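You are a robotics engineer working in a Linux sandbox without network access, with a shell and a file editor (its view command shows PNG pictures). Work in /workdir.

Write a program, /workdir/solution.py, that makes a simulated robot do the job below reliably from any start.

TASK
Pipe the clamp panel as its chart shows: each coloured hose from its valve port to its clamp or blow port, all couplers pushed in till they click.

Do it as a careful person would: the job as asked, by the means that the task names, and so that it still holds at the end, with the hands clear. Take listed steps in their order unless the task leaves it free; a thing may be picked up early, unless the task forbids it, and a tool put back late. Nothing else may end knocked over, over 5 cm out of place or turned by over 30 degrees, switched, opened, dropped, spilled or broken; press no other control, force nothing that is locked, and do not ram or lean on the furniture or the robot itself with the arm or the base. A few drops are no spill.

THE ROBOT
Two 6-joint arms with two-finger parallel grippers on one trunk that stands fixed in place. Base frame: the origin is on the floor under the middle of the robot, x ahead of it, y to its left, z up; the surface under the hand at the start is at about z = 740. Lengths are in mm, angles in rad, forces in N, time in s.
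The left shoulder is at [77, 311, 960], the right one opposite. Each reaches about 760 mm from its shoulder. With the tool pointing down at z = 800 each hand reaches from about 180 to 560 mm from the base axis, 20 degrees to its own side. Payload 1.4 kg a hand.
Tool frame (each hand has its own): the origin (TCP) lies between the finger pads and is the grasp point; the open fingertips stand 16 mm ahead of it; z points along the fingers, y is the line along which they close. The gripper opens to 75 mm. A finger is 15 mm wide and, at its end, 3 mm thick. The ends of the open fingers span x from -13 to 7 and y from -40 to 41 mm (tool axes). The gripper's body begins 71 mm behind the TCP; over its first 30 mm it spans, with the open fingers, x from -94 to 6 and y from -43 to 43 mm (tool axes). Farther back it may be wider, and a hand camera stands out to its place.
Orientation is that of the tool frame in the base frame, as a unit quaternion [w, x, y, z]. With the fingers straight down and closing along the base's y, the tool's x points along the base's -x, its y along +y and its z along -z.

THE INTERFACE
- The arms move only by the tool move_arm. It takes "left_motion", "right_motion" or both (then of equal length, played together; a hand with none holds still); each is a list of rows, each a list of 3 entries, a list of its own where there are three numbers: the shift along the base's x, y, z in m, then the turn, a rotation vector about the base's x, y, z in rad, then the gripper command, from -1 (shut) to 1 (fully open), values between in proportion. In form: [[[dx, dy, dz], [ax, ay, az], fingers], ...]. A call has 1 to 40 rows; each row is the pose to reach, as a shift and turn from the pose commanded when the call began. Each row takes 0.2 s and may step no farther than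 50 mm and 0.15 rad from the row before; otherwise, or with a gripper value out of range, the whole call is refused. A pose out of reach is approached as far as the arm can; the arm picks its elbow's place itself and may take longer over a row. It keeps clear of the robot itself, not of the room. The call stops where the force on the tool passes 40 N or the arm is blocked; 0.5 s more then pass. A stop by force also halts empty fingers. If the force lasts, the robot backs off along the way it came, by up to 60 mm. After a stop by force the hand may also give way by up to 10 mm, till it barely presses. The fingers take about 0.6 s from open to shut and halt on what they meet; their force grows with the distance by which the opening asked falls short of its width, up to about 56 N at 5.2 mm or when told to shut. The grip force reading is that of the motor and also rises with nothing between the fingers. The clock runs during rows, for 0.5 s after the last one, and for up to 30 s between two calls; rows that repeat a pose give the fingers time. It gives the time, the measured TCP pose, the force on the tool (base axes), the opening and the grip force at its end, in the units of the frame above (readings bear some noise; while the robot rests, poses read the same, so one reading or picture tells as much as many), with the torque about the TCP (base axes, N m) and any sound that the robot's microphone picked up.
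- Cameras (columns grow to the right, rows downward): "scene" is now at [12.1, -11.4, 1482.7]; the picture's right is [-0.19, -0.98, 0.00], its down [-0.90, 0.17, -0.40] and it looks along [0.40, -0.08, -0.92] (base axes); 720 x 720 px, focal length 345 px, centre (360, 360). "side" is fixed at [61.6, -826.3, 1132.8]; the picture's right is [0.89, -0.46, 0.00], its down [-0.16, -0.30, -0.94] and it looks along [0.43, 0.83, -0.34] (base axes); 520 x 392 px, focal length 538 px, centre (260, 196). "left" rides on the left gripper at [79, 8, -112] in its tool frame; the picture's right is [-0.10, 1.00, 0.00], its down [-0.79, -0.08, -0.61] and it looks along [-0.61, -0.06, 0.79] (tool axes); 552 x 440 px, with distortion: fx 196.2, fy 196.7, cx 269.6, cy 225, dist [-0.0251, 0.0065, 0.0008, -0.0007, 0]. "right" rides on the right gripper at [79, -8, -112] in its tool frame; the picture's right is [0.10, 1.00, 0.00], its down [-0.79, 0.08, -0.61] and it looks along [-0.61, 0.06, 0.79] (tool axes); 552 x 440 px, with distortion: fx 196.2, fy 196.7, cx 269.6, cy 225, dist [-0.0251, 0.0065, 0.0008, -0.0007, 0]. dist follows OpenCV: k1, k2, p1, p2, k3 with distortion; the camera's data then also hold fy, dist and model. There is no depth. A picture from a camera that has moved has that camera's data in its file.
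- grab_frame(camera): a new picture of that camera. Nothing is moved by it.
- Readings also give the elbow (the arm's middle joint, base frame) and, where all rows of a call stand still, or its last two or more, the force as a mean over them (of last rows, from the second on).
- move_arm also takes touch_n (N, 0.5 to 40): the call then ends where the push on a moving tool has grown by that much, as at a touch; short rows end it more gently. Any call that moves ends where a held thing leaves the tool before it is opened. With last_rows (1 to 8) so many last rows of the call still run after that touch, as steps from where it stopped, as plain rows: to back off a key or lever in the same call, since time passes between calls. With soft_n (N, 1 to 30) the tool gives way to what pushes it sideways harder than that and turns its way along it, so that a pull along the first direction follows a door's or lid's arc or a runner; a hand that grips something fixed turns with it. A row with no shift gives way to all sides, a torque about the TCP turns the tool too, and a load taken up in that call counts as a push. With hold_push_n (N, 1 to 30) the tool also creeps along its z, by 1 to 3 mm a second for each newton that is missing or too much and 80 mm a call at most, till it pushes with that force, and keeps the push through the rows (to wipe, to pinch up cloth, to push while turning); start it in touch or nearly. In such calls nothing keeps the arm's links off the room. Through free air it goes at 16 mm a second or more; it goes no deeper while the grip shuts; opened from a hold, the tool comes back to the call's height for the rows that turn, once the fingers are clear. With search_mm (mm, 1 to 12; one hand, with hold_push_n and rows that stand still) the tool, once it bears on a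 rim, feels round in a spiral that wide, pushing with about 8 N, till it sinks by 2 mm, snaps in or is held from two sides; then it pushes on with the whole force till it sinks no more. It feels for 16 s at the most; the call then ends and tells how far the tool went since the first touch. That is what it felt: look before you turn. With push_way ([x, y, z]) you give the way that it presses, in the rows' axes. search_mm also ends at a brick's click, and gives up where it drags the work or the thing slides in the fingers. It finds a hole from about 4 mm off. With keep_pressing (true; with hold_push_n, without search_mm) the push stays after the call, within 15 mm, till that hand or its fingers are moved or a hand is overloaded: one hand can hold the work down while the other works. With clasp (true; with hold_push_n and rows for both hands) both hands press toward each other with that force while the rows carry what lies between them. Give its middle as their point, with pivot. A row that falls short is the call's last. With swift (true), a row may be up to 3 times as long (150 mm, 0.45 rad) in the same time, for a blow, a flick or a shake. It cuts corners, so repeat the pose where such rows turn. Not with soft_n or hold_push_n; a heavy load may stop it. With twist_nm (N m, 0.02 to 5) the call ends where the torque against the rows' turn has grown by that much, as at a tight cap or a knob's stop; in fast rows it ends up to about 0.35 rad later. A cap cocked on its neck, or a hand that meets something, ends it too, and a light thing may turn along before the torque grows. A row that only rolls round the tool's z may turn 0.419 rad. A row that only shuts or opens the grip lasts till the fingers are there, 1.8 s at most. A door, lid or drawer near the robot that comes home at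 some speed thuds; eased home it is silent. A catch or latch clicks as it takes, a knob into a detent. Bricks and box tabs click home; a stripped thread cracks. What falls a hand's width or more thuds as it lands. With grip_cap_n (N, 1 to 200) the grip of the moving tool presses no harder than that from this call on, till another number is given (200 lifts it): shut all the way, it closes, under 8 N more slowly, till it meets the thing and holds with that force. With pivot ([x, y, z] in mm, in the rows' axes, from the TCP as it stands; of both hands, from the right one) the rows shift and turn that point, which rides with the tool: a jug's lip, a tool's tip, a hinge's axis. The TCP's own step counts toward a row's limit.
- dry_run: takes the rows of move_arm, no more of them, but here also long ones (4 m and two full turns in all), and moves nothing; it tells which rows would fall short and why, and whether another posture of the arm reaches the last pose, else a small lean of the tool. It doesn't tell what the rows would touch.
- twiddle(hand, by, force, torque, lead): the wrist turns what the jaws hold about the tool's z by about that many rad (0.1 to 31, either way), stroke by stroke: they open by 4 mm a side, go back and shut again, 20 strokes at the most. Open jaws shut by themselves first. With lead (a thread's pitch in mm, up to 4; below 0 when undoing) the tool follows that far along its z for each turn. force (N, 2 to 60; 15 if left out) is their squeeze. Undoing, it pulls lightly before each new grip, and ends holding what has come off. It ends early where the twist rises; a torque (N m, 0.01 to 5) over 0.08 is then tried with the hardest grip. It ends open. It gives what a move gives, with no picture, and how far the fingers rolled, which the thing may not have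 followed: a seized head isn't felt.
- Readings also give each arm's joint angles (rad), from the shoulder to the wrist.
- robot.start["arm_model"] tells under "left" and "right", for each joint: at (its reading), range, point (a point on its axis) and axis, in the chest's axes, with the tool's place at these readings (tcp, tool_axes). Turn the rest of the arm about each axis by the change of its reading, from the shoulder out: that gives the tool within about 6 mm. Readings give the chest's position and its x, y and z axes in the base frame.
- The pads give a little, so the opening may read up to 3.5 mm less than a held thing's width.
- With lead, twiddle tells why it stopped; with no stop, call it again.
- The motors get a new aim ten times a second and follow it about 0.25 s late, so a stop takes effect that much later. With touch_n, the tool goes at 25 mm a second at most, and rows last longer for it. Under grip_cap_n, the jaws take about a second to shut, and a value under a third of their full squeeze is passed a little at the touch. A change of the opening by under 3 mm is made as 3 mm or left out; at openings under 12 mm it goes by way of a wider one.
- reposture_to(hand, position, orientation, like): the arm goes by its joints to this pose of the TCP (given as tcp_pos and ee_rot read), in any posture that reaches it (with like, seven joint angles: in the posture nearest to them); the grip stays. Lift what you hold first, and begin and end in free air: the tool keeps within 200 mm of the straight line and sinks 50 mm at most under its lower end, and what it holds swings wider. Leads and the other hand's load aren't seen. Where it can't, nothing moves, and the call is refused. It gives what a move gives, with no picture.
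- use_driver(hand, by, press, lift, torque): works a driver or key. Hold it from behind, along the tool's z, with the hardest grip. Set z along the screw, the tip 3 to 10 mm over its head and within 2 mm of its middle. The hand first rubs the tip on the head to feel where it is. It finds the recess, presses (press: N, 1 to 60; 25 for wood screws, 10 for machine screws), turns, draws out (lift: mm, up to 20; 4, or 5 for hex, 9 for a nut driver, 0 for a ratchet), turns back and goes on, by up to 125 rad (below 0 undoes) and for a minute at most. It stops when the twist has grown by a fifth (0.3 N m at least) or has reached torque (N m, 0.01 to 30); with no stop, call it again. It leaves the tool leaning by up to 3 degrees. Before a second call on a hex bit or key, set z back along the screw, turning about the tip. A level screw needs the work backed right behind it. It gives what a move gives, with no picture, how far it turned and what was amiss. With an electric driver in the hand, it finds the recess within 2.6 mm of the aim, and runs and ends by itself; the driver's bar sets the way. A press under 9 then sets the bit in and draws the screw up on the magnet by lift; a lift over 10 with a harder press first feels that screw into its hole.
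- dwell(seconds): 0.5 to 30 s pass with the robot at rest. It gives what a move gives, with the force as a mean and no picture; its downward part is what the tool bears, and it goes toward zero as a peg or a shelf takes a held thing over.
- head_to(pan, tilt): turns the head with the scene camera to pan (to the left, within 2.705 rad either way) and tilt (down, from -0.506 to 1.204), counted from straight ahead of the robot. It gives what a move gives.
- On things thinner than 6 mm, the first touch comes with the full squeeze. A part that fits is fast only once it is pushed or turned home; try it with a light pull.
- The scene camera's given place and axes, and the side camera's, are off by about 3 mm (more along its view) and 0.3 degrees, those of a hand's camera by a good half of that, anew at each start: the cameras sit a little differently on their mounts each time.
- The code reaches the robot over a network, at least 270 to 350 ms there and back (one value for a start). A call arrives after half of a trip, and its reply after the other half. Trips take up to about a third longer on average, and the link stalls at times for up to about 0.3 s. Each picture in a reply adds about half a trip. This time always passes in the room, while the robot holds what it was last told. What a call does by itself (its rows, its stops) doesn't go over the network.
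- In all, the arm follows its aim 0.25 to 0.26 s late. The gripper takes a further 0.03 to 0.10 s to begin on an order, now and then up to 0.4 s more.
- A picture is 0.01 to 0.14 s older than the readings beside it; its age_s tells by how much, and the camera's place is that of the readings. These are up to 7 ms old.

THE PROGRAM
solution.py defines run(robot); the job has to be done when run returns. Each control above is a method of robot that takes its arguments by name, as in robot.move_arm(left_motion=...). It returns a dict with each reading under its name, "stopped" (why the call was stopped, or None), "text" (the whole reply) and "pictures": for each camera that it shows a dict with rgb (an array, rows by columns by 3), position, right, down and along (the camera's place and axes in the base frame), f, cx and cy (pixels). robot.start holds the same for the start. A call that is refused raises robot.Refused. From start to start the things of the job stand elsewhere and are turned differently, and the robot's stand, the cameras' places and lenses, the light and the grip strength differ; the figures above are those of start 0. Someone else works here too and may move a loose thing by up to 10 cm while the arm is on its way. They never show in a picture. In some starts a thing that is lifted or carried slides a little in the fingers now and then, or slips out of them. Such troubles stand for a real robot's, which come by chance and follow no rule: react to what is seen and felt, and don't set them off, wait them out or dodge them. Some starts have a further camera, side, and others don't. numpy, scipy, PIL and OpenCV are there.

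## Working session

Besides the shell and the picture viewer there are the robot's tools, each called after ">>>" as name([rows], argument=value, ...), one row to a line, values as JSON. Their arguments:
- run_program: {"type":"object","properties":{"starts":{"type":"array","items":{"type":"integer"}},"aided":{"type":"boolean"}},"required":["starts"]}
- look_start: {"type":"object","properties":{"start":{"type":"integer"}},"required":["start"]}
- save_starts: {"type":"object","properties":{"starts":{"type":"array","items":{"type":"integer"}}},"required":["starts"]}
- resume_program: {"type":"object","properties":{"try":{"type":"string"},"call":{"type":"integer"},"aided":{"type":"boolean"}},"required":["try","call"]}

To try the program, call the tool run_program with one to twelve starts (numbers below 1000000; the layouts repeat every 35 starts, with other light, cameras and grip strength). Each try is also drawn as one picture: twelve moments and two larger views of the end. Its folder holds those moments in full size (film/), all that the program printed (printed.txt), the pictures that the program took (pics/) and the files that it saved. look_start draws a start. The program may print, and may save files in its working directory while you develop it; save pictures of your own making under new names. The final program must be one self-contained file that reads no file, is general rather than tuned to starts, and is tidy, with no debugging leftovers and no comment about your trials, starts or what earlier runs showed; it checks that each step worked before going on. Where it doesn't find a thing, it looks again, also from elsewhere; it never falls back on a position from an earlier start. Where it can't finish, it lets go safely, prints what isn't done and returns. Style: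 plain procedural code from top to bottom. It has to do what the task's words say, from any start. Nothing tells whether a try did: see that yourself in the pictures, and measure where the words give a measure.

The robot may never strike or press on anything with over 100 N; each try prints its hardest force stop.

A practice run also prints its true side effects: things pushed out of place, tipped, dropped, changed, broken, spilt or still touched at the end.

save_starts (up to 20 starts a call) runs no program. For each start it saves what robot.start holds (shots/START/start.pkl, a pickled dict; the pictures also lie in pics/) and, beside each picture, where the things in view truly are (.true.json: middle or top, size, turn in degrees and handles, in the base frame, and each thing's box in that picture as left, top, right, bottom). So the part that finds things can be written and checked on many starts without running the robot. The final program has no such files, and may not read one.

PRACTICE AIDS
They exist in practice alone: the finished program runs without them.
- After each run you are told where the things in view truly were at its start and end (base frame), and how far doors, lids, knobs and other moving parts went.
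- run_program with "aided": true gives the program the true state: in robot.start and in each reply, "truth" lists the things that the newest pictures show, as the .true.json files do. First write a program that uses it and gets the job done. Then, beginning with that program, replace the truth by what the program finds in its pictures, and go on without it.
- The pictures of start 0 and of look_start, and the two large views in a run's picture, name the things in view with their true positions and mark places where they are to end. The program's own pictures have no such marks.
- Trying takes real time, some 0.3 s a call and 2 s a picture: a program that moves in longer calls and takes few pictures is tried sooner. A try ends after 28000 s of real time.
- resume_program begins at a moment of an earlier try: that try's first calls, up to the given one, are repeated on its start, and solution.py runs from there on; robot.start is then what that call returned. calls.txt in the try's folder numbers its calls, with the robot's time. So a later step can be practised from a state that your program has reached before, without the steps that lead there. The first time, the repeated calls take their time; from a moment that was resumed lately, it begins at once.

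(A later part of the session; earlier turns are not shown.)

```bash
cd /workdir; wc -l src/*; cat src/a_head.py src/b_arm.py
```

```text
  135 src/a_head.py
  201 src/b_arm.py
  198 src/c_cam.py
  126 src/d_move.py
  135 src/e_look.py
  391 src/f_see.py
  528 src/g_job.py
  164 src/z_dev.py
 1878 total
"""Pipe the clamp panel: five hoses, each from its valve port to its clamp or blow port.

The hoses are fitted from the middle outward, so that every port can be reached from its free side.
The panel's lettering and ports serve as landmarks by which the arms and cameras are calibrated.
Lengths are in mm. A pose is a pair (position, rotation matrix) in the base frame. A coupler's pose
has its origin at the tip of the nipple and its z toward the hose.
"""
from contextlib import suppress

import cv2
import numpy as np
from scipy.optimize import least_squares, linear_sum_assignment
from scipy.spatial.distance import cdist
from scipy.spatial.transform import Rotation

HANDS = ("left", "right")
SIDE = {"left": 1.0, "right": -1.0}
OTHER = {"left": "right", "right": "left"}
AHEAD, LEFT, UP = np.eye(3)
DEGREE = np.pi / 180
TABLE_Z = 740.0
RANDOM = np.random.default_rng(0)

# The panel in its own frame: origin on the table under its middle, x to the valve block, y to the left.
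PLATE_Z = 8.0
VALVE_PORTS = np.array([(70.0, y, 48.0) for y in (90, 45, 0, -45, -90)])
CLAMP_PORTS = np.array([(-70.0, y, 48.0) for y in (112, 58, 0, -58, -112)])
LAMPS = np.array([(103.4, y, 37.6) for y in VALVE_PORTS[:, 1]])
PLATE = ((-125, -150, 0), (125, 150, PLATE_Z))
BLOW_BLOCK = ((-83, -12, 8), (-57, 12, 40))
BLOCKS = ([((53, -115, 8), (87, 115, 40))]
          + [((87, y - 12, 8), (112, y + 12, 37)) for y in VALVE_PORTS[:, 1]]
          + [((-85, y - 10, 8), (-55, y + 10, 40)) for y in (112, 58, -58, -112)]
          + [((-82, y - 17, 8), (-58, y + 17, 36)) for y in (85, -85)]
          + [((-81, y - 4, 12), (-59, y + 4, 35)) for y in (145, -145)])
# White lettering on the plate: text, left and right y, top and bottom x, stroke width.
LETTERING = [("1", 96.7, 83.3, 39.8, 20.0, 3.8), ("2", 52.3, 38.6, 39.9, 20.1, 3.6),
             ("3", 7.2, -6.6, 39.2, 19.4, 3.6), ("4", -37.6, -52.9, 39.3, 19.5, 3.6),
             ("5", -82.6, -96.5, 39.7, 19.9, 3.6),
             ("A", 120.1, 104.4, -27.1, -44.1, 3.3), ("B", 65.6, 50.7, -27.2, -44.2, 3.3),
             ("A", -49.9, -65.5, -27.0, -44.0, 3.3), ("B", -104.3, -119.2, -27.2, -44.2, 3.3),
             ("LEFT", 131.1, 97.5, -102.4, -112.0, 2.0), ("CLAMP", 92.8, 44.6, -102.4, -112.0, 2.0),
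             ("BLOW", 21.3, -21.0, -106.0, -115.9, 2.0),
             ("RIGHT", -44.7, -83.1, -102.6, -111.7, 2.0), ("CLAMP", -87.4, -131.6, -102.6, -111.7, 2.0)]
# The chart leans back behind the panel; its own y runs to the left and its z up the sheet.
CHART = (np.array([226.0, 0.0, 12.0]), Rotation.from_euler("y", 30, degrees=True).as_matrix())
# Where its lines leave the five valve ports, and where they arrive at the five clamp and blow ports.
CHART_LINE_ENDS = np.array([[(0, y, 198) for y in (116, 58, 0, -58, -116)], [(0, y, 98) for y in (161, 83, 0, -83, -161)]])


# ---------------------------------------------------------------- geometry

def unit(v):
    v = np.asarray(v, float)
    return v / np.maximum(np.linalg.norm(v, axis=-1, keepdims=True), 1e-9)


def length(v):
    return np.linalg.norm(v, axis=-1)


def dot(a, b):
    return (a * b).sum(-1)


def times(amounts, vector):
    return np.asarray(amounts, float)[..., None] * vector


def bearing(v):
    return np.arctan2(v[..., 1], v[..., 0])


def level(angle):
    """The level unit vector with this bearing."""
    return times(np.cos(angle), AHEAD) + times(np.sin(angle), LEFT)


def turn(vector):
    return Rotation.from_rotvec(vector).as_matrix()


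def turn_between(start, end):
    return Rotation.from_matrix(end @ start.swapaxes(-1, -2)).as_rotvec()


def to_base(pose, points):
    return np.einsum("...ij,...j->...i", pose[1], np.asarray(points, float)) + pose[0]


def to_local(pose, points):
    return (np.asarray(points, float) - pose[0]) @ pose[1]


def compose(a, b):
    return to_base(a, b[0]), a[1] @ b[1]


def inverse(pose):
    back = pose[1].swapaxes(-1, -2)
    return to_base((0.0, back), -pose[0]), back


def shifted(pose, shift):
    return pose[0] + shift, pose[1]


def nudged(pose, step):
    """The pose shifted by step[:3] and turned about its own origin by step[3:]."""
    return pose[0] + step[..., :3], turn(step[..., 3:]) @ pose[1]


def step_between(start, end):
    return np.concatenate([end[0] - start[0], turn_between(start[1], end[1])], -1)


def coupler_pose(tip, axis):
    """The pose of a coupler with this tip and this direction toward its hose."""
    axis = unit(axis)
    across = unit(np.cross(UP + 1e-3 * AHEAD, axis))
    return np.asarray(tip, float), np.stack([np.cross(across, axis), across, axis], -1)


def combinations(*ranges):
    return [column.ravel() for column in np.meshgrid(*ranges, indexing="ij")]


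def box_corners(box):
    return np.stack(combinations(*np.array(box, float).T), -1)


def ring(centre, radius, corners):
    return centre + radius * level(np.arange(corners) * 2 * np.pi / corners)


# ---------------------------------------------------------------- the arms and their calibration

UPPER_ARM, FOREARM, ELBOW_CRANK, WRIST_LINK = 264.0, 252.3, 0.240, 73.9
WRIST_IN_TOOL = np.array([-44.0, 0.0, -166.5])
WEIGHT_IN_TOOL = np.array([-35.0, 0.0, -115.0])
JOINT_RANGE = np.array([(-2.0, -1.536, 0.0, -1.536, -1.536, -2.059), (2.0, 2.059, 3.054, 1.536, 1.536, 2.059)])
JOINT_STIFFNESS = np.array([240.0, 220.0, 240.0, 10.5, 10.5, 10.5])
# The trim says how the true robot differs from its readings. It holds the shift and turn of the base,
# then five rows of six for each arm: joint offsets, sag per mm of lever, backlash under the hand's
# weight, play left by the last long move, and the shift and turn of the camera on its mount.
OFFSET, SAG, BACKLASH, PLAY, MOUNT = range(5)
ARM_TRIM = np.array([[0.0, -0.018, 0.012, 0.0, 0.0, 0.0],
                     [0.0, 4.5e-5, 1e-5, 4e-5, 4e-5, 4e-5],
                     [0.0, 0.0, 0.0, 0.002, 0.004, 0.003],
                     [0.0] * 6,
                     [0.0] * 6])
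ARM_DOUBT = np.array([[0.02, 0.02, 0.02, 0.04, 0.03, 0.05],
                      [1e-7, 2e-5, 2e-5, 6e-5, 6e-5, 6e-5],
                      [1e-5, 1e-5, 1e-5, 0.002, 0.002, 0.002],
                      [0.0015, 0.0005, 0.0005, 0.002, 0.002, 0.002],
                      [1.5, 1.5, 2.0, 0.003, 0.003, 0.003]])
FIRST_TRIM = np.r_[np.zeros(4), ARM_TRIM.ravel(), ARM_TRIM.ravel()]
FIRST_DOUBT = np.r_[5.0, 5.0, 1.5, 0.006, ARM_DOUBT.ravel(), ARM_DOUBT.ravel()]
TRIM_ROWS = {hand: 4 + 30 * k + np.arange(30).reshape(5, 6) for k, hand in enumerate(HANDS)}


def shoulder(hand):
    return np.array([60.0, 300.0 * SIDE[hand], 960.0])


def tool_axes(heading, lean):
    """The tool's axes with the fingers leaning out from straight down toward a heading."""
    return turn(times(heading, UP)) @ turn(times(np.pi - lean, LEFT))


def linkage(hand, joints):
    """The tool's pose, a point on each joint's axis, and those axes."""
    swing, lift, elbow, pitch, yaw, roll = np.moveaxis(joints, -1, 0)
    out, across = level(swing), level(swing + np.pi / 2)
    slope = lift + elbow + pitch
    upper, lower, link, hinge = (times(np.sin(angle), out) + times(np.cos(angle), UP)
                                 for angle in (lift, lift + elbow - ELBOW_CRANK, slope, slope - np.pi / 2))
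    z = times(np.cos(yaw), link) + times(np.sin(yaw), across)
    x = -times(np.cos(roll), hinge) - times(np.sin(roll), np.cross(z, hinge))
    axes = np.stack([x, np.cross(z, x), z], -1)
    spans = [0 * out, 20 * out, UPPER_ARM * upper, FOREARM * lower, WRIST_LINK * link, 0 * out]
    points = shoulder(hand) + np.cumsum(np.stack(spans, -2), -2)
    return (points[..., 5, :] - axes @ WRIST_IN_TOOL, axes), points, np.stack([0 * out + UP, across, across, across, hinge, z], -2)


def solve_joints(hand, pose):
    """The joint angles for a pose of the tool; beyond reach the elbow is straight."""
    wrist = to_base(pose, WRIST_IN_TOOL) - shoulder(hand)
    x, z = pose[1][..., 0], pose[1][..., 2]
    swing = bearing(wrist)
    out = level(swing)
    slope = np.arctan2(dot(z, out), z[..., 2]) % (2 * np.pi)
    far, high = dot(wrist, out) - 20 - WRIST_LINK * np.sin(slope), wrist[..., 2] - WRIST_LINK * np.cos(slope)
    bend = np.arccos(np.clip((far ** 2 + high ** 2 - UPPER_ARM ** 2 - FOREARM ** 2) / (2 * UPPER_ARM * FOREARM), -1, 1))
    lift = np.arctan2(far, high) - np.arctan2(FOREARM * np.sin(bend), UPPER_ARM + FOREARM * np.cos(bend))
    unrolled = times(np.cos(slope), out) - times(np.sin(slope), UP)
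    return np.stack([swing, lift, bend + ELBOW_CRANK, slope - lift - bend - ELBOW_CRANK,
                     np.arcsin(np.clip(dot(z, level(swing + np.pi / 2)), -1, 1)),
                     np.arctan2(dot(np.cross(unrolled, x), z), dot(unrolled, x))], -1)


def leeway(joints):
    """How far the joints are from their stops and from awkward postures, in rad."""
    stops = np.minimum(joints - JOINT_RANGE[0], JOINT_RANGE[1] - joints).min(-1)
    return np.minimum.reduce([stops, joints[..., 2] - 0.55, 2.8 - joints[..., 2], 1.35 - abs(joints[..., 4])])


def levers(hand, joints, point):
    """The lever about each joint of a downward force at a point of the tool."""
    pose, points, axes = linkage(hand, joints)
    return -np.cross(axes, to_base(pose, point)[..., None, :] - points)[..., 2]


def joint_errors(trim, hand, joints):
    rows, lever = trim[TRIM_ROWS[hand]], levers(hand, joints, WEIGHT_IN_TOOL)
    return rows[OFFSET] + rows[PLAY] + rows[SAG] * lever + rows[BACKLASH] * np.tanh(lever / 10)


def true_base(trim):
    return trim[:3], turn(trim[3] * UP)


def tool_at(trim, hand, joints):
    """Where the tool truly is when the joints read these angles."""
    return compose(true_base(trim), linkage(hand, joints + joint_errors(trim, hand, joints))[0])


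def joints_to(job, hand, pose):
    """What the joints have to read for the tool to be truly at this pose."""
    true = solve_joints(hand, compose(inverse(true_base(job["trim"])), pose))
    return true - joint_errors(job["trim"], hand, true - joint_errors(job["trim"], hand, true))


def read_pose(reply, hand):
    return np.array(reply[hand + "_tcp_pos"], float), Rotation.from_quat(np.roll(reply[hand + "_ee_rot"], -1)).as_matrix()


def joints_now(job, hand):
    return solve_joints(hand, read_pose(job["reply"], hand))


def tool_now(job, hand):
    return tool_at(job["trim"], hand, joints_now(job, hand))


# ---------------------------------------------------------------- keeping clear of things

ROBOT_BOXES = [((-90, -450, 798), (167, 450, 857)), ((-70, -50, 850), (40, 50, 1600))]
PANEL_BOXES = ([((-2000, -2000, -500), (2000, 2000, 0)), PLATE, BLOW_BLOCK] + BLOCKS
               + [(port - (10, 10, 9), port + (10, 10, 0)) for port in np.r_[VALVE_PORTS, CLAMP_PORTS]])
# The chart's foot, and the neighbouring work with its own chart.
BENCH_BOXES = [((218, -205, 0), (400, 205, 14)), ((-90, -470, 0), (50, -425, 22)),
               ((-200, -900, 0), (200, -490, 130)), ((200, -900, 0), (500, -500, 330))]
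CHART_BOXES = [((-2, -218, 0), (15, 218, 313))]
# A finger's outline as x, z and thickness in the tool's frame.
FINGER = np.array([(7, 16, 3), (-10, 16, 3), (7, 0, 5.5), (-22, 0, 5.5), (7, -20, 10), (-40, -20, 10),
                   (7, -42, 18), (-57, -42, 18), (7, -70, 26), (-94, -62, 26)], float)
PALM = ((-94, -43, -200), (6, 43, -71))


def gripper_balls(hand, gap):
    """Balls (x, y, z, radius) that fill the gripper, in the tool's frame."""
    balls = []
    for z in (14.5, 8, 0, -9, -19, -31, -45, -60):
        radius = np.interp(-z, -FINGER[::2, 1], FINGER[::2, 2]) / 2
        back = np.interp(-z, -FINGER[1::2, 1], FINGER[1::2, 0])
        balls += [(x, side * (gap / 2 + radius), z, radius)
                  for side in (-1, 1) for x in np.linspace(7 - radius, back + 1.3 * radius, 3)]
    balls += [(-89, side * (gap / 2 + 8), -65, 5) for side in (-1, 1)]
    balls += [(x, y, -80, 11) for x in (-85, -58, -30, -3) for y in (-34, 0, 34)]
    balls += [(-82, 0, -105, 18)] + [(-44, 0, z, 31) for z in (-110, -140, -170, -195)]
    balls += [(x, 0, -127, 8) for x in (5, 25, 45, 65)] + [(92, 9 * SIDE[hand], -124, 19)]
    return np.array(balls, float)


def arm_balls(job, hand, joints, gap):
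    """Centres and radii of balls that fill an arm, for a list of postures."""
    base = true_base(job["trim"])
    pose, points, axes = linkage(hand, joints + joint_errors(job["trim"], hand, joints))
    balls = gripper_balls(hand, gap)
    limbs = [(points[:, 4] + reach * axes[:, 4], 33) for reach in (35, 68)]
    limbs += [(points[:, 3] + reach * axes[:, 3], 36) for reach in (-15, 15)] + [(points[:, 3] + 45 * axes[:, 4], 30)]
    limbs += [(points[:, k] + part * (points[:, k + 1] - points[:, k]), 45) for k in (1, 2) for part in (0, 0.2, 0.4, 0.6, 0.8)]
    centres = np.concatenate([balls[:, :3] @ pose[1].swapaxes(1, 2) + pose[0][:, None], np.stack([c for c, _ in limbs], 1)], 1)
    return centres @ base[1].T + base[0], np.r_[balls[:, 3], [radius for _, radius in limbs]]


def box_distance(points, boxes):
    """Distance of points from the nearest box, below zero inside one."""
    coordinates = np.ascontiguousarray(np.moveaxis(points, -1, 0), np.float32)
    nearest = np.full(points.shape[:-1], np.inf, np.float32)
    for low, high in np.array(boxes, np.float32):
        beyond = [np.maximum(a - c, c - b) for a, b, c in zip(low, high, coordinates)]
        outside = np.sqrt(sum(np.maximum(b, 0) ** 2 for b in beyond))
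        nearest = np.minimum(nearest, outside + np.minimum(np.maximum.reduce(beyond), 0))
    return nearest


def bench_distance(job, points):
    local = to_local(job["panel"], points)
    return np.minimum(box_distance(local, PANEL_BOXES + BENCH_BOXES), box_distance(to_local(CHART, local), CHART_BOXES))


def hose_line(first, second):
    """Points along a hose that bends freely between two couplers."""
    ends = [to_base(end, 44 * UP) for end in (first, second)]
    t = np.linspace(0, 1, 24)[:, None]
    lines = [(1 - t) ** 2 * (1 + 2 * t) * ends[0] + t ** 2 * (3 - 2 * t) * ends[1]
             + pull * t * (1 - t) * ((1 - t) * first[1][:, 2] + t * second[1][:, 2]) for pull in range(150, 600, 10)]
    return min(lines, key=lambda line: abs(length(np.diff(line, axis=0)).sum() - 232))


def hose_balls(job, spared=None):
    """Balls along the couplers that are known to be somewhere, and along the hoses that stand up."""
    balls = [np.zeros((1, 4))]
    for colour, ends in job["ends"].items():
        if colour != spared:
            balls += [np.c_[to_base(end, times((8, 21, 34), UP)), (5, 8, 9)] for end in ends]
            if len(ends) == 2 and ends[0][1][2, 2] > 0.9:
                balls.append(np.c_[hose_line(*ends), np.full(24, 3.0)])
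    return np.concatenate(balls)


def clearance(job, hand, joints, gap, spared=None, other_arm=True):
    """The least distance from anything for each of a list of postures; one hose may be left out."""
    centres, radii = arm_balls(job, hand, np.atleast_2d(joints), gap)
    things = hose_balls(job, spared)
    if other_arm:
        other = OTHER[hand]
        places, sizes = arm_balls(job, other, joints_now(job, other)[None], job["reply"][other + "_finger_gap"])
        things = np.r_[things, np.c_[places[0], sizes + 8]]
    room = np.minimum(bench_distance(job, centres), box_distance(to_local(true_base(job["trim"]), centres), ROBOT_BOXES))
    room = np.minimum(room, [(cdist(posture, things[:, :3]) - things[:, 3]).min(1) for posture in centres])
    return (room - radii).min(1)
```

```bash
cd /workdir; cat src/g_job.py
```

```text
# ---------------------------------------------------------------- handling the hoses

ENTERED_DEPTH, SEATED_DEPTH = 3.6, 13.7
# How far an arm bends beyond what its readings show, in mm for each newton.
ARM_FLEX = 0.3
OPEN_GAP, WIDE_GAP = 30.0, 65.0
MOST_MISHAPS = 8
# The steps of pushing a coupler home, as depth and force.
PUSHES = [(3, 1), (7, 8), (10, 14), (12, 18), (12, 21), (12, 25), (13, 28), (13, 31)]
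# For each valve port from the left: the hand that plugs it, and the bearing at which the hose's other end waits.
FIRST_ENDS = [("left", 115), ("right", 80), ("right", 118), ("right", -115), ("right", -115)]
# The order of work, as valve port and ends to have plugged; it leaves every port free on the side that its hand comes from.
ORDER = [(1, 1), (2, 2), (1, 2), (3, 2), (4, 2), (0, 2)]


def hold_for(slant, wrap, free):
    """A coupler's pose in the tool's frame.

    It slants against the tool's x; the fingertips wrap so far past its axis and leave so much of its tip free.
    """
    axes = turn(times(-np.pi / 2 - slant, LEFT))
    sin, cos = np.sin(slant), np.cos(slant)
    return times(10 * sin + 16 * cos - wrap, axes[..., 0]) - times(free + 16 * sin + 7 * cos, axes[..., 2]), axes


def holding(job, hand, coupler):
    """The tool's pose that puts the held coupler at this pose."""
    return compose(coupler, inverse(job["hold"][hand]))


def held_now(job, hand):
    return compose(tool_now(job, hand), job["hold"][hand])


def upright(place, heading, tilt=0.0):
    """A coupler's pose with its nipple down, for a hand with this heading; it may tilt away from the hand."""
    return np.asarray(place, float), turn(times(heading, UP)) @ turn(tilt * LEFT)


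def grips(job, hand, least=12.0):
    return least < job["reply"][hand + "_finger_gap"] < 16.5


def check_grip(job, hand):
    if not grips(job, hand):
        raise RuntimeError(f"the {hand} hand has lost its coupler")


def stand_off(grasp, hold, distance):
    return shifted(grasp, distance * (grasp[1] @ hold[1]) @ (-1, 0, 0.25))


def plan_grasp(job, hand, colour, end, slant, way, like=None):
    """The best grasp of a coupler from about this way, as its cost, the tool's pose and the hold.

    The palm keeps off an arching hose, which would tilt the coupler before the fingers shut.
    """
    rolls, slants, wraps, frees = combinations(np.arange(-180, 180, 7.5) * DEGREE, np.arange(10, 61, 5) * DEGREE,
                                               (7.3, 9.3, 11.8), (17.0, 22.0, 27.0))
    holds = hold_for(slants, wraps, frees)
    rolled = coupler_pose(end[0], end[1][:, 2])[1] @ turn(times(rolls, UP))
    grasps = compose((end[0], rolled), inverse(holds))
    stages = np.stack([joints_to(job, hand, stand_off(grasps, holds, distance)) for distance in (4, 20, 55)], 1)
    ease = leeway(stages).min(1)
    costs = (abs(slants - slant) / 0.12 - 2 * rolled[:, :, 0] @ way - wraps / 12 + frees / 2 - 8 * np.minimum(ease, 0.25)
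             + 0.4 * (stages[:, 0, 4:] ** 2).sum(1))
    if like is not None:
        costs += 4 * length(turn_between(like[1], grasps[1]))
    first = job["ends"][colour][0]
    if first[1][2, 2] > 0.9:
        hose = (hose_line(first, end) - grasps[0][:, None]) @ grasps[1]
        costs += np.interp(box_distance(hose, [PALM]).min(1), (0, 27), (10, 0))
    fingertips = np.stack([to_base(grasps, (x, side * (job["gap"][hand] / 2 + 2), 16)) for x in (7, -10) for side in (-1, 1)])
    costs[(ease < 0.04) | (bench_distance(job, fingertips).min(0) < -1.0)] = np.inf
    best = np.argsort(costs)
    best = np.r_[best[:60], best[60:300:4], best[300:1500:20]]
    room = clearance(job, hand, stages[best].reshape(-1, 6), job["gap"][hand], colour).reshape(-1, 3).min(1)
    costs = np.where(room > 1.0, costs[best] - 0.6 * np.minimum(room, 7.0), np.inf)
    k = best[costs.argmin()]
    return costs.min(), (grasps[0][k], grasps[1][k]), (holds[0][k], holds[1][k])


def take(job, hand, colour, end, slant, way=-UP):
    """Look at a coupler from two sides and grip it by its sleeve."""
    def planned(coupler, like=None):
        cost, *plan = plan_grasp(job, hand, colour, coupler, slant, way, like)
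        if cost == np.inf:
            raise RuntimeError(f"the {hand} hand can't get at the {colour} coupler")
        return plan

    travel(job, hand, viewpoint(job, hand, end, compose(*planned(end))[1][:, 0], -0.9, job["tried"]))
    for _ in range(3):
        views = [look(job, hand)]
        job["tried"].append(views[0]["pose"][0])
        before, end = end, measure_coupler(job, colour, views, end)
        if length(end[0] - before[0]) < 7:
            break
        job["reply"] = job["robot"].dwell(seconds=1.0)
    grasp, hold = planned(end)
    travel(job, hand, stand_off(grasp, hold, 55))
    end = measure_coupler(job, colour, views + [look(job, hand)], end)
    grasp, hold = planned(end, grasp)
    glide(job, hand, stand_off(grasp, hold, 40))
    glide(job, hand, stand_off(grasp, hold, 18))
    job["hold"][hand] = hold
    glide(job, hand, grasp, 0.2)
    set_gap(job, hand, 0.0)
    log("   grip", job["reply"][hand + "_finger_gap"], job["reply"][hand + "_gripper_force"], to_local(held_now(job, hand), to_base(end, 32 * UP)), hold[0], held_now(job, hand)[1][:, 0])  # DEV
    if not grips(job, hand, 13.3):
        let_go(job, hand)
        raise RuntimeError(f"the {hand} hand has missed the {colour} coupler")
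    job["tried"].clear()


def pick_up(job, colour):
    """Take a loose hose by one coupler and lift it till it hangs free. Returns the hand that has it."""
    survey(job, colour)
    plans = [(plan_grasp(job, hand, colour, end, 35 * DEGREE, -UP)[0], hand, k)
             for hand in HANDS for k, end in enumerate(job["ends"][colour])]
    _, hand, k = min(plans)
    take(job, hand, colour, job["ends"][colour][k], 35 * DEGREE)
    job["ends"][colour] = []
    start = held_now(job, hand)
    along = start[1][:, 2]
    middle = np.clip(to_local(job["panel"], start[0] + 110 * along), (-10, -260, 340), (60, 260, 340))
    lifted = holding(job, hand, shifted(start, 70 * UP + 20 * AHEAD))
    high = holding(job, hand, upright(to_base(job["panel"], middle), np.clip(bearing(along), -0.3, 0.3) - 0.2))
    drive(job, {hand: [*straight(job, hand, tool_now(job, hand), lifted), joints_to(job, hand, high)]}, 0.6)
    loosen(job, hand)
    check_grip(job, hand)
    return hand


def hold_up(job, hand, colour):
    """Hold a hose up between the arms and find its free end. Returns where that hangs in the held coupler's frame."""
    job["ends"][colour] = []
    travel(job, hand, holding(job, hand, upright((350, 30 * SIDE[hand], 1080), -30 * DEGREE * SIDE[hand])), 0.6)
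    check_grip(job, hand)
    job["ends"][colour] = [held_now(job, hand), find_hanging(job, colour, hand)]
    return to_local(held_now(job, hand), job["ends"][colour][1][0])


def hand_over(job, giver, colour, bend):
    """The other hand takes the hanging coupler, the hands change heights, and the first lets go.

    A hose keeps much of the way it was first bent, so it is led off at this angle to the taker's heading.
    """
    taker, side, end = OTHER[giver], SIDE[giver] * DEGREE, job["ends"][colour][1]
    job["gap"][taker], taken = WIDE_GAP, np.clip(bend, 54, 66)
    take(job, taker, colour, end, 30 * DEGREE, 20 * level(bearing(end[0] - held_now(job, giver)[0]) + (180 - taken) * side))
    log("   az0", np.degrees(bearing(to_local(held_now(job, taker), held_now(job, giver)[0]))))  # DEV
    job["ends"][colour] = []
    place = np.array([450, -20 * SIDE[giver], 0])
    for height, span, other_height, tilt, most in [(970, 135, 1070, 0, 75), (985, 160, 1025, 10, 95), (1005, 190, 990, 30, 180),
                                                   (1020, 205, 975, 40, 180), (1030, 135, 935, 0, 180)]:
        poses = {taker: upright(place + height * UP, (125 - min(bend, most)) * side),
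                 giver: upright(place + span * level(125 * side) + other_height * UP, -55 * side, tilt * DEGREE)}
        drive(job, {hand: straight(job, hand, tool_now(job, hand), holding(job, hand, pose)) for hand, pose in poses.items()}, 0.5)
        log("   station", clearance(job, taker, joints_now(job, taker), 15), *[(held_now(job, h)[0] - poses[h][0]).round() for h in HANDS])  # DEV
        peek(job)  # DEV
        if sum(length(held_now(job, hand)[0] - pose[0]) for hand, pose in poses.items()) > 22:
            let_go(job, taker)
            raise RuntimeError(f"the {colour} hose is taut between the hands")
    loosen(job, taker)
    check_grip(job, taker)
    let_go(job, giver)
    return taker


def let_go(job, hand):
    """Open the fingers and draw them back off the coupler."""
    back = -held_now(job, hand)[1][:, 0]
    job["hold"][hand] = None
    set_gap(job, hand, OPEN_GAP)
    start = tool_now(job, hand)
    clear = shifted(start, 28 * back + 6 * UP)
    drive(job, {hand: [*straight(job, hand, start, clear), *straight(job, hand, clear, shifted(clear, 15 * back + 50 * UP))]}, 0.35)


def push_lead(hand, joints, tip, force):
    """How far the joints' aims have to lead for a point of the tool to press straight down with this force."""
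    return force * levers(hand, joints, tip) / 1000 / JOINT_STIFFNESS


def headings_at(job, hand, colour, port):
    """The headings from which the held coupler might be plugged into a port, and what each costs."""
    headings = np.arange(-130, 131, 4) * DEGREE
    stages = np.stack([joints_to(job, hand, holding(job, hand, upright(port + height * UP - back * level(headings), headings)))
                       for height, back in ((-SEATED_DEPTH, 0), (-7, 28), (20, 36), (15, 0), (60, 0))], 1)
    room = clearance(job, hand, stages[:, 1:].reshape(-1, 6), OPEN_GAP, colour, other_arm=False).reshape(-1, 4).min(1)
    centres, radii = arm_balls(job, hand, stages[:, 0], 15)
    room = np.minimum(room, (bench_distance(job, centres) - radii)[:, radii > 6].min(1) - 3)
    pushing = stages[:, 0] + push_lead(hand, stages[:, 0], job["hold"][hand][0], 28.0)
    centres, radii = arm_balls(job, hand, pushing, OPEN_GAP)
    ease = np.minimum(leeway(stages).min(1), leeway(pushing) + 0.1)
    costs = (np.interp(room, (-10, 2, 8), (40, 3, 0)) + np.interp(ease, (-0.2, 0.05, 0.25), (60, 2, 0))
             + np.interp((box_distance(centres, ROBOT_BOXES) - radii).min(1), (-30, 5), (8, 0)))
    return headings, costs


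def bring_first_end(job, hand, colour, port, hang, direction):
    """Set a hose's hanging end down at this bearing from a port, and carry the held one to just above that port."""
    park(job, OTHER[hand])
    job["ends"][colour] = []
    headings, costs = headings_at(job, hand, colour, port)
    wanted, radius = job["panel"][1] @ level(direction), length(hang[:2])
    outs = level(headings + bearing(hang))
    heading, out = (choices[(costs + 6 * length(outs - wanted)).argmin()] for choices in (headings, outs))
    touch = max(TABLE_Z - hang[2] - port[2], 30)
    plans = []
    for lead, lag in zip(*combinations((1.0, 0.75, 0.5, 0.25, 0.0), (0.0, 0.1, 0.2, 0.3, 0.4))):
        landing = (radius + 40) * unit(out + lead * (wanted - out))
        aside = landing - radius * level(heading * (1 - lag / 2) + bearing(hang))
        poses = [holding(job, hand, upright(port + reach * aside + height * UP, heading * (1 - part * lag)))
                 for reach, height, part in ((1, touch + 135, 1), (1, touch, 0.5), (0.8, 16, 0.3), (0, 16, 0), (0, 12, 0))]
        route = np.concatenate([straight(job, hand, a, b) for a, b in zip(poses[:1] + poses, poses)])
        worth = min(leeway(route).min() / 0.06, clearance(job, hand, route, 15).min() / 10, 1.0) + 0.1 * lead - 0.05 * lag
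        plans.append((worth, poses[0], route, landing))
    _, top, route, landing = max(plans, key=lambda plan: plan[0])
    log("first", np.degrees([heading, bearing(out), bearing(landing)]), costs.min(), _)  # DEV
    travel(job, hand, top, 0.6)
    job["reply"] = job["robot"].dwell(seconds=1.0)
    peek(job)  # DEV
    drive(job, {hand: route}, 0.3)
    peek(job)  # DEV
    loosen(job, hand)
    job["ends"][colour] = [upright(np.r_[(port + landing)[:2], TABLE_Z], 0.0)]
    return heading


def swing_out(job, hand, colour):
    """Unless a plugged hose arches out to a hand's side, take it lightly by its middle and lead it there.

    It is first led too far and drawn down, or it would spring back.
    """
    port = job["ends"][colour][0][0]

    def posture(angle, radius, height, lean):
        out = job["panel"][1] @ level(angle * SIDE[hand] * DEGREE)
        return joints_to(job, hand, (port + radius * out + height * UP, tool_axes(bearing(-out), lean)))

    for most in (135, 138, 145, 360):
        middle, way = find_arch(job, hand, colour)
        start = (SIDE[hand] * bearing((middle - port) @ job["panel"][1]) / DEGREE + 90) % 360 - 90
        if start < most:
            return
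        leans = np.arange(0, 0.5, 0.1)
        choices = turn(times(leans * SIDE[hand], level(bearing(way)))) @ tool_axes(bearing(-way), 0.0)
        room = clearance(job, hand, joints_to(job, hand, (middle - 2 * UP, choices)), OPEN_GAP, colour)
        log("   room", room)  # DEV
        if room.max() < -6:
            return
        grasp = (middle - 2 * UP, choices[(np.minimum(room, 5) - 8 * leans).argmax()])
        travel(job, hand, shifted(grasp, -70 * grasp[1][:, 2]))
        look(job, hand)
        del job["ends"][colour][1:]
        glide(job, hand, grasp)
        set_gap(job, hand, 3.0)
        log("   grip hose", job["reply"][hand + "_finger_gap"], job["reply"][hand + "_gripper_force"], *truly(job))  # DEV
        if job["reply"][hand + "_gripper_force"] > 0.5:
            lifted = max(grasp[0][2] - port[2], 52) + 18
            stations = [(angle, ARCH_RADIUS, lifted, -0.25) for angle in np.linspace(start, 85, 4)]
            stations += [(85, 103, 38, -0.25), (100, 88, 52, -0.1), (116, ARCH_RADIUS, 52, 0.0)]
            drive(job, {hand: [posture(*station) for station in stations]}, 0.3)
        peek(job)  # DEV
        set_gap(job, hand, OPEN_GAP)
        glide(job, hand, shifted(tool_now(job, hand), 70 * UP))


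def bring_second_end(job, hand, colour, port):
    """Lift the held end of a plugged hose over the panel's blocks and carry it to just above a port."""
    headings, costs = headings_at(job, hand, colour, port)
    heading = headings[(costs + 2 * abs(headings + 85 * DEGREE * SIDE[hand])).argmin()]
    log("second", np.degrees(heading), costs[headings == heading])  # DEV
    del job["ends"][colour][1:]
    glide(job, hand, shifted(tool_now(job, hand), max(port[2] + 25 - held_now(job, hand)[0][2], 20) * UP))
    drive(job, {hand: [joints_to(job, hand, holding(job, hand, upright(port + 35 * UP, heading)))]}, 0.4)
    loosen(job, hand)
    glide(job, hand, holding(job, hand, upright(port + 12 * UP, heading)))
    return heading


def heard_click(job):
    return "snap" in str(job["reply"].get("heard"))


def push_home(job, hand, mouth):
    """Lower the held coupler from its pose at a port's mouth and press step by step.

    Returns whether it went in, and whether it clicked.
    """
    def posture(depth):
        return joints_to(job, hand, holding(job, hand, shifted(mouth, -depth * UP)))

    lead, reached = solve_joints(hand, job["aim"][hand]) - joints_now(job, hand), 0.0
    for depth, force in PUSHES:
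        joints = posture(min(depth, max(reached + 3.5, 7)))
        with suppress(RuntimeError):
            drive(job, {hand: [joints + lead + push_lead(hand, joints, job["hold"][hand][0], force)]}, 0.25)
        clicked, felt = heard_click(job), length(job["reply"][hand + "_force"])
        reached = mouth[0][2] - held_now(job, hand)[0][2] - ARM_FLEX * min(force, felt + 2)
        note_push(job, hand, mouth[0], (force, 0), reached)  # DEV
        if clicked or job["reply"]["stopped"] or not 0.5 * force - 6 < felt < np.interp(reached, (ENTERED_DEPTH, 7), (15, 31)):
            break
    with suppress(RuntimeError):
        drive(job, {hand: [posture(SEATED_DEPTH if clicked else min(reached, SEATED_DEPTH))]}, 0.5)
    if clicked or heard_click(job):
        return True, True
    check_grip(job, hand)
    return reached > ENTERED_DEPTH, False


def feel_in(job, hand, port, heading):
    """Try the held coupler at a port, then a little beyond and short of it; where it jams, try it at other tilts.

    Returns whether it went in, and whether it clicked.
    """
    jammed = False
    for beyond in (0, 3, -3, 6):
        for tilt in (0, -8, -3, -14, 5):
            mouth = upright(port + beyond * level(heading), heading, tilt * DEGREE)
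            settle(job, hand, holding(job, hand, shifted(mouth, 4 * UP)), 0.8)
            entered, clicked = push_home(job, hand, mouth)
            if clicked:
                return True, True
            jammed |= entered
            if not jammed:
                break
        glide(job, hand, holding(job, hand, shifted(mouth, 8 * UP)))
        if jammed:
            break
    return jammed, False


def plug(job, hand, colour, port, heading):
    """With the other hand watching, line the held coupler up over a port, push it in and let go."""
    watcher, gripped, eyes = OTHER[hand], job["hold"][hand], []
    hovering = upright(port + 5 * UP, heading)
    job["ends"][colour].insert(job["plugged"][colour], hovering)

    def measured(margin):
        check_grip(job, hand)
        views = [look(job, hand), look(job, watcher)]
        eyes.append(views[1]["pose"][0])
        coupler, told = measure_held(job, colour, views, compose(tool_now(job, hand), gripped), port, margin)
        case(job, "held", colour, views, held_now(job, hand), hand, coupler, job["scores"], told)  # DEV
        if told[1] or len(eyes) == 1:
            job["hold"][hand] = compose(inverse(tool_now(job, hand)), coupler)
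        return all(told)

    for margin in (0.035, 0.0, 0.1, 0.0):
        for _ in range(3):
            travel(job, watcher, viewpoint(job, watcher, hovering, level(heading), 0.8, eyes))
            if measured(margin):
                break
        for height in (7, 5, 5):
            settle(job, hand, holding(job, hand, upright(port + height * UP, heading)), 0.8)
            measured(margin)
            tip, axes = held_now(job, hand)
            if length((tip - port)[:2]) < 1.5 and axes[2, 2] > np.cos(4 * DEGREE):
                break
        entered, clicked = feel_in(job, hand, port, heading)
        if entered:
            break
    if not clicked:
        raise RuntimeError(f"the {colour} coupler doesn't click in")
    job["ends"][colour][job["plugged"][colour]] = upright(port - SEATED_DEPTH * UP, heading)
    job["plugged"][colour] += 1
    set_gap(job, hand, 22.0)
    park(job, watcher)
    let_go(job, hand)
    park(job, hand)


def lay_down(job, hand, colour, direction):
    """Set the held coupler on the table beside the panel and let go; a plugged hose's end goes to this bearing."""
    del job["ends"][colour][job["plugged"][colour]:]
    if job["plugged"][colour]:
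        place = to_local(job["panel"], job["ends"][colour][0][0]) * (1, 1, 0) + 185 * level(direction)
        place[1] = SIDE[hand] * max(abs(place[1]), 175)
        poses = [upright(to_base(job["panel"], place + height * UP), -85 * DEGREE * SIDE[hand]) for height in (80, 4)]
        glide(job, hand, shifted(tool_now(job, hand), (poses[0][0][2] - held_now(job, hand)[0][2]) * UP))
        drive(job, {hand: [joints_to(job, hand, holding(job, hand, poses[0]))]}, 0.4)
    else:
        places = to_base(job["panel"], times(np.arange(200, 310, 10) * SIDE[hand], LEFT))
        place = places[cdist(places[:, 1:], hose_balls(job)[:, 1:3]).min(1).argmax()]
        poses = [upright(place + shift, 0.0, tilt) for shift, tilt in (((70, 0, 260), 0), ((70, 0, 90), 0), ((-30, 0, 6), 0.9))]
        travel(job, hand, holding(job, hand, poses[0]), 0.6)
    for pose in poses[1:]:
        glide(job, hand, holding(job, hand, pose))
    let_go(job, hand)


def pipe_hose(job, colour, plugger, direction):
    """Do the next step for one hose: its first end into the valve port, or its second into the clamp port."""
    port = job["ports"][colour][job["plugged"][colour]]
    inward = direction * SIDE[plugger] > 0
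    hand = next((hand for hand in HANDS if job["hold"][hand] is not None), None)
    if job["plugged"][colour] == 0:
        hand = hand or pick_up(job, colour)
        hang = hold_up(job, hand, colour)
        for count in range(3):
            if hand == plugger and (count > 0 or inward == (bearing(hang) * SIDE[hand] < -55 * DEGREE)):
                break
            hand = hand_over(job, hand, colour, 100 if inward and hand != plugger else 25)
            hang = hold_up(job, hand, colour)
        heading = bring_first_end(job, hand, colour, port, hang, direction * DEGREE)
    else:
        if hand is None:
            hand = "left" if direction > 0 else "right"
            swing_out(job, hand, colour)
            survey(job, colour, hand)
            plugged, end = job["ends"][colour]
            take(job, hand, colour, end, 45 * DEGREE, 2 * level(bearing(plugged[0] - end[0])) - SIDE[hand] * LEFT - 2 * UP)
        heading = bring_second_end(job, hand, colour, port)
    plug(job, hand, colour, port, heading)


def new_job(robot):
    """All that the program knows while it works."""
    start = robot.start
    return {"robot": robot, "reply": start,
            "aim": {hand: read_pose(start, hand) for hand in HANDS}, "gap": dict.fromkeys(HANDS, OPEN_GAP),
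            "mount": {hand: compose(inverse(read_pose(start, hand)), make_view(start["pictures"][hand])["pose"]) for hand in HANDS},
            "hold": dict.fromkeys(HANDS), "ends": {colour: [] for colour in COLOURS}, "plugged": dict.fromkeys(COLOURS, 0),
            "tried": []}


def get_ready(job):
    """Clear the view, find the panel, read its chart and calibrate both arms."""
    job.update(trim=FIRST_TRIM.copy(), doubt=np.diag(FIRST_DOUBT ** 2), head=None)
    drive(job, {hand: [solve_joints(hand, parked(hand))] for hand in HANDS})
    for pan, tilt in ((0.0, 1.15), (0.4, 1.0), (-0.4, 1.0), (0.0, 0.8)):
        job["reply"] = job["robot"].head_to(pan=pan, tilt=tilt)
        view = look(job, "scene")
        job["panel"] = find_panel(view)
        job["chart"] = job["panel"] and read_chart(job, view)
        if job["chart"]:
            break
    else:
        raise RuntimeError("the panel and its chart aren't in sight")
    register(view, job["panel"], np.diag([3.0, 3.0, 5.0, 0.005, 0.005, 0.005]) ** 2)
    job["head"] = view["pose"]
    job["ports"] = {colour: [to_base(job["panel"], ports[row.index(colour)]) for ports, row in zip((VALVE_PORTS, CLAMP_PORTS), job["chart"])]
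                    for colour in COLOURS}
    for hand in HANDS:
        calibrate(job, hand)


def recover(job, colour, direction, afresh):
    """After a mishap, free and park the hands; one may keep its coupler, unless the hose is to be taken afresh."""
    for hand in HANDS:
        if job["hold"][hand] is not None and not grips(job, hand):
            let_go(job, hand)
    holders = sorted((hand for hand in HANDS if job["hold"][hand] is not None), key=lambda hand: -held_now(job, hand)[0][2])
    for hand in holders[1:]:
        let_go(job, hand)
    for hand in holders[:1]:
        glide(job, hand, shifted(tool_now(job, hand), max(TABLE_Z + 70 - held_now(job, hand)[0][2], 0) * UP), 0.15)
    for hand in sorted(HANDS, key=lambda hand: job["hold"][hand] is not None):
        if afresh and job["hold"][hand] is not None:
            lay_down(job, hand, colour, direction * DEGREE)
        if job["hold"][hand] is None:
            set_gap(job, hand, max(job["gap"][hand], OPEN_GAP))
            park(job, hand)
            job["gap"][hand] = OPEN_GAP


def work_on(job, number, wanted):
    """Plug so many ends of the hose for one valve port, with further tries after mishaps."""
    colour, (plugger, direction) = job["chart"][0][number], FIRST_ENDS[number]
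    mishaps = while_holding = 0
    while job["plugged"][colour] < wanted and mishaps < MOST_MISHAPS:
        try:
            pipe_hose(job, colour, plugger, direction)
        except (RuntimeError, job["robot"].Refused) as mishap:
            log("TROUBLE", mishap)  # DEV
            peek(job)  # DEV
            print(f"{colour} hose: {mishap}")
            mishaps += 1
            while_holding = while_holding + 1 if any(grips(job, hand) for hand in HANDS) else 0
            for _ in range(3):
                with suppress(RuntimeError, job["robot"].Refused):
                    recover(job, colour, direction, while_holding > 1 or "click" in str(mishap) or mishaps == MOST_MISHAPS)
                    break


def look_over(job):
    """See that the plugged couplers still stand in their ports; any other counts as unplugged again."""
    views = [look(job, "scene")]
    for hand in HANDS:
        travel(job, hand, pose_by_panel(job, hand, 0, 50, 205, -85, 25))
        views.append(look(job, hand))
        park(job, hand)
    for colour in COLOURS:
        for k in reversed(range(job["plugged"][colour])):
            if not is_seated(colour, views, job["ends"][colour][k]):
                del job["ends"][colour][k]
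                job["ports"][colour].append(job["ports"][colour].pop(k))
                job["plugged"][colour] -= 1


def run(robot):
    job = new_job(robot)
    for _ in range(3):
        try:
            get_ready(job)
            break
        except (RuntimeError, robot.Refused) as mishap:
            print(f"Getting ready: {mishap}")
    else:
        print("Not done: no hose is fitted.")
        return
    for _ in range(2):
        for number, wanted in ORDER:
            work_on(job, number, wanted)
            if job["plugged"][job["chart"][0][number]] < wanted: return  # DEV
        with suppress(RuntimeError, robot.Refused):
            look_over(job)
        missing = [f"{2 - count} {colour}" for colour, count in job["plugged"].items() if count < 2]
        if not missing:
            break
    for hand in HANDS:
        with suppress(RuntimeError, robot.Refused):
            park(job, hand)
    print(f"Not done: couplers still to plug: {', '.join(missing)}." if missing else "All five hoses are fitted and have clicked in.")
```

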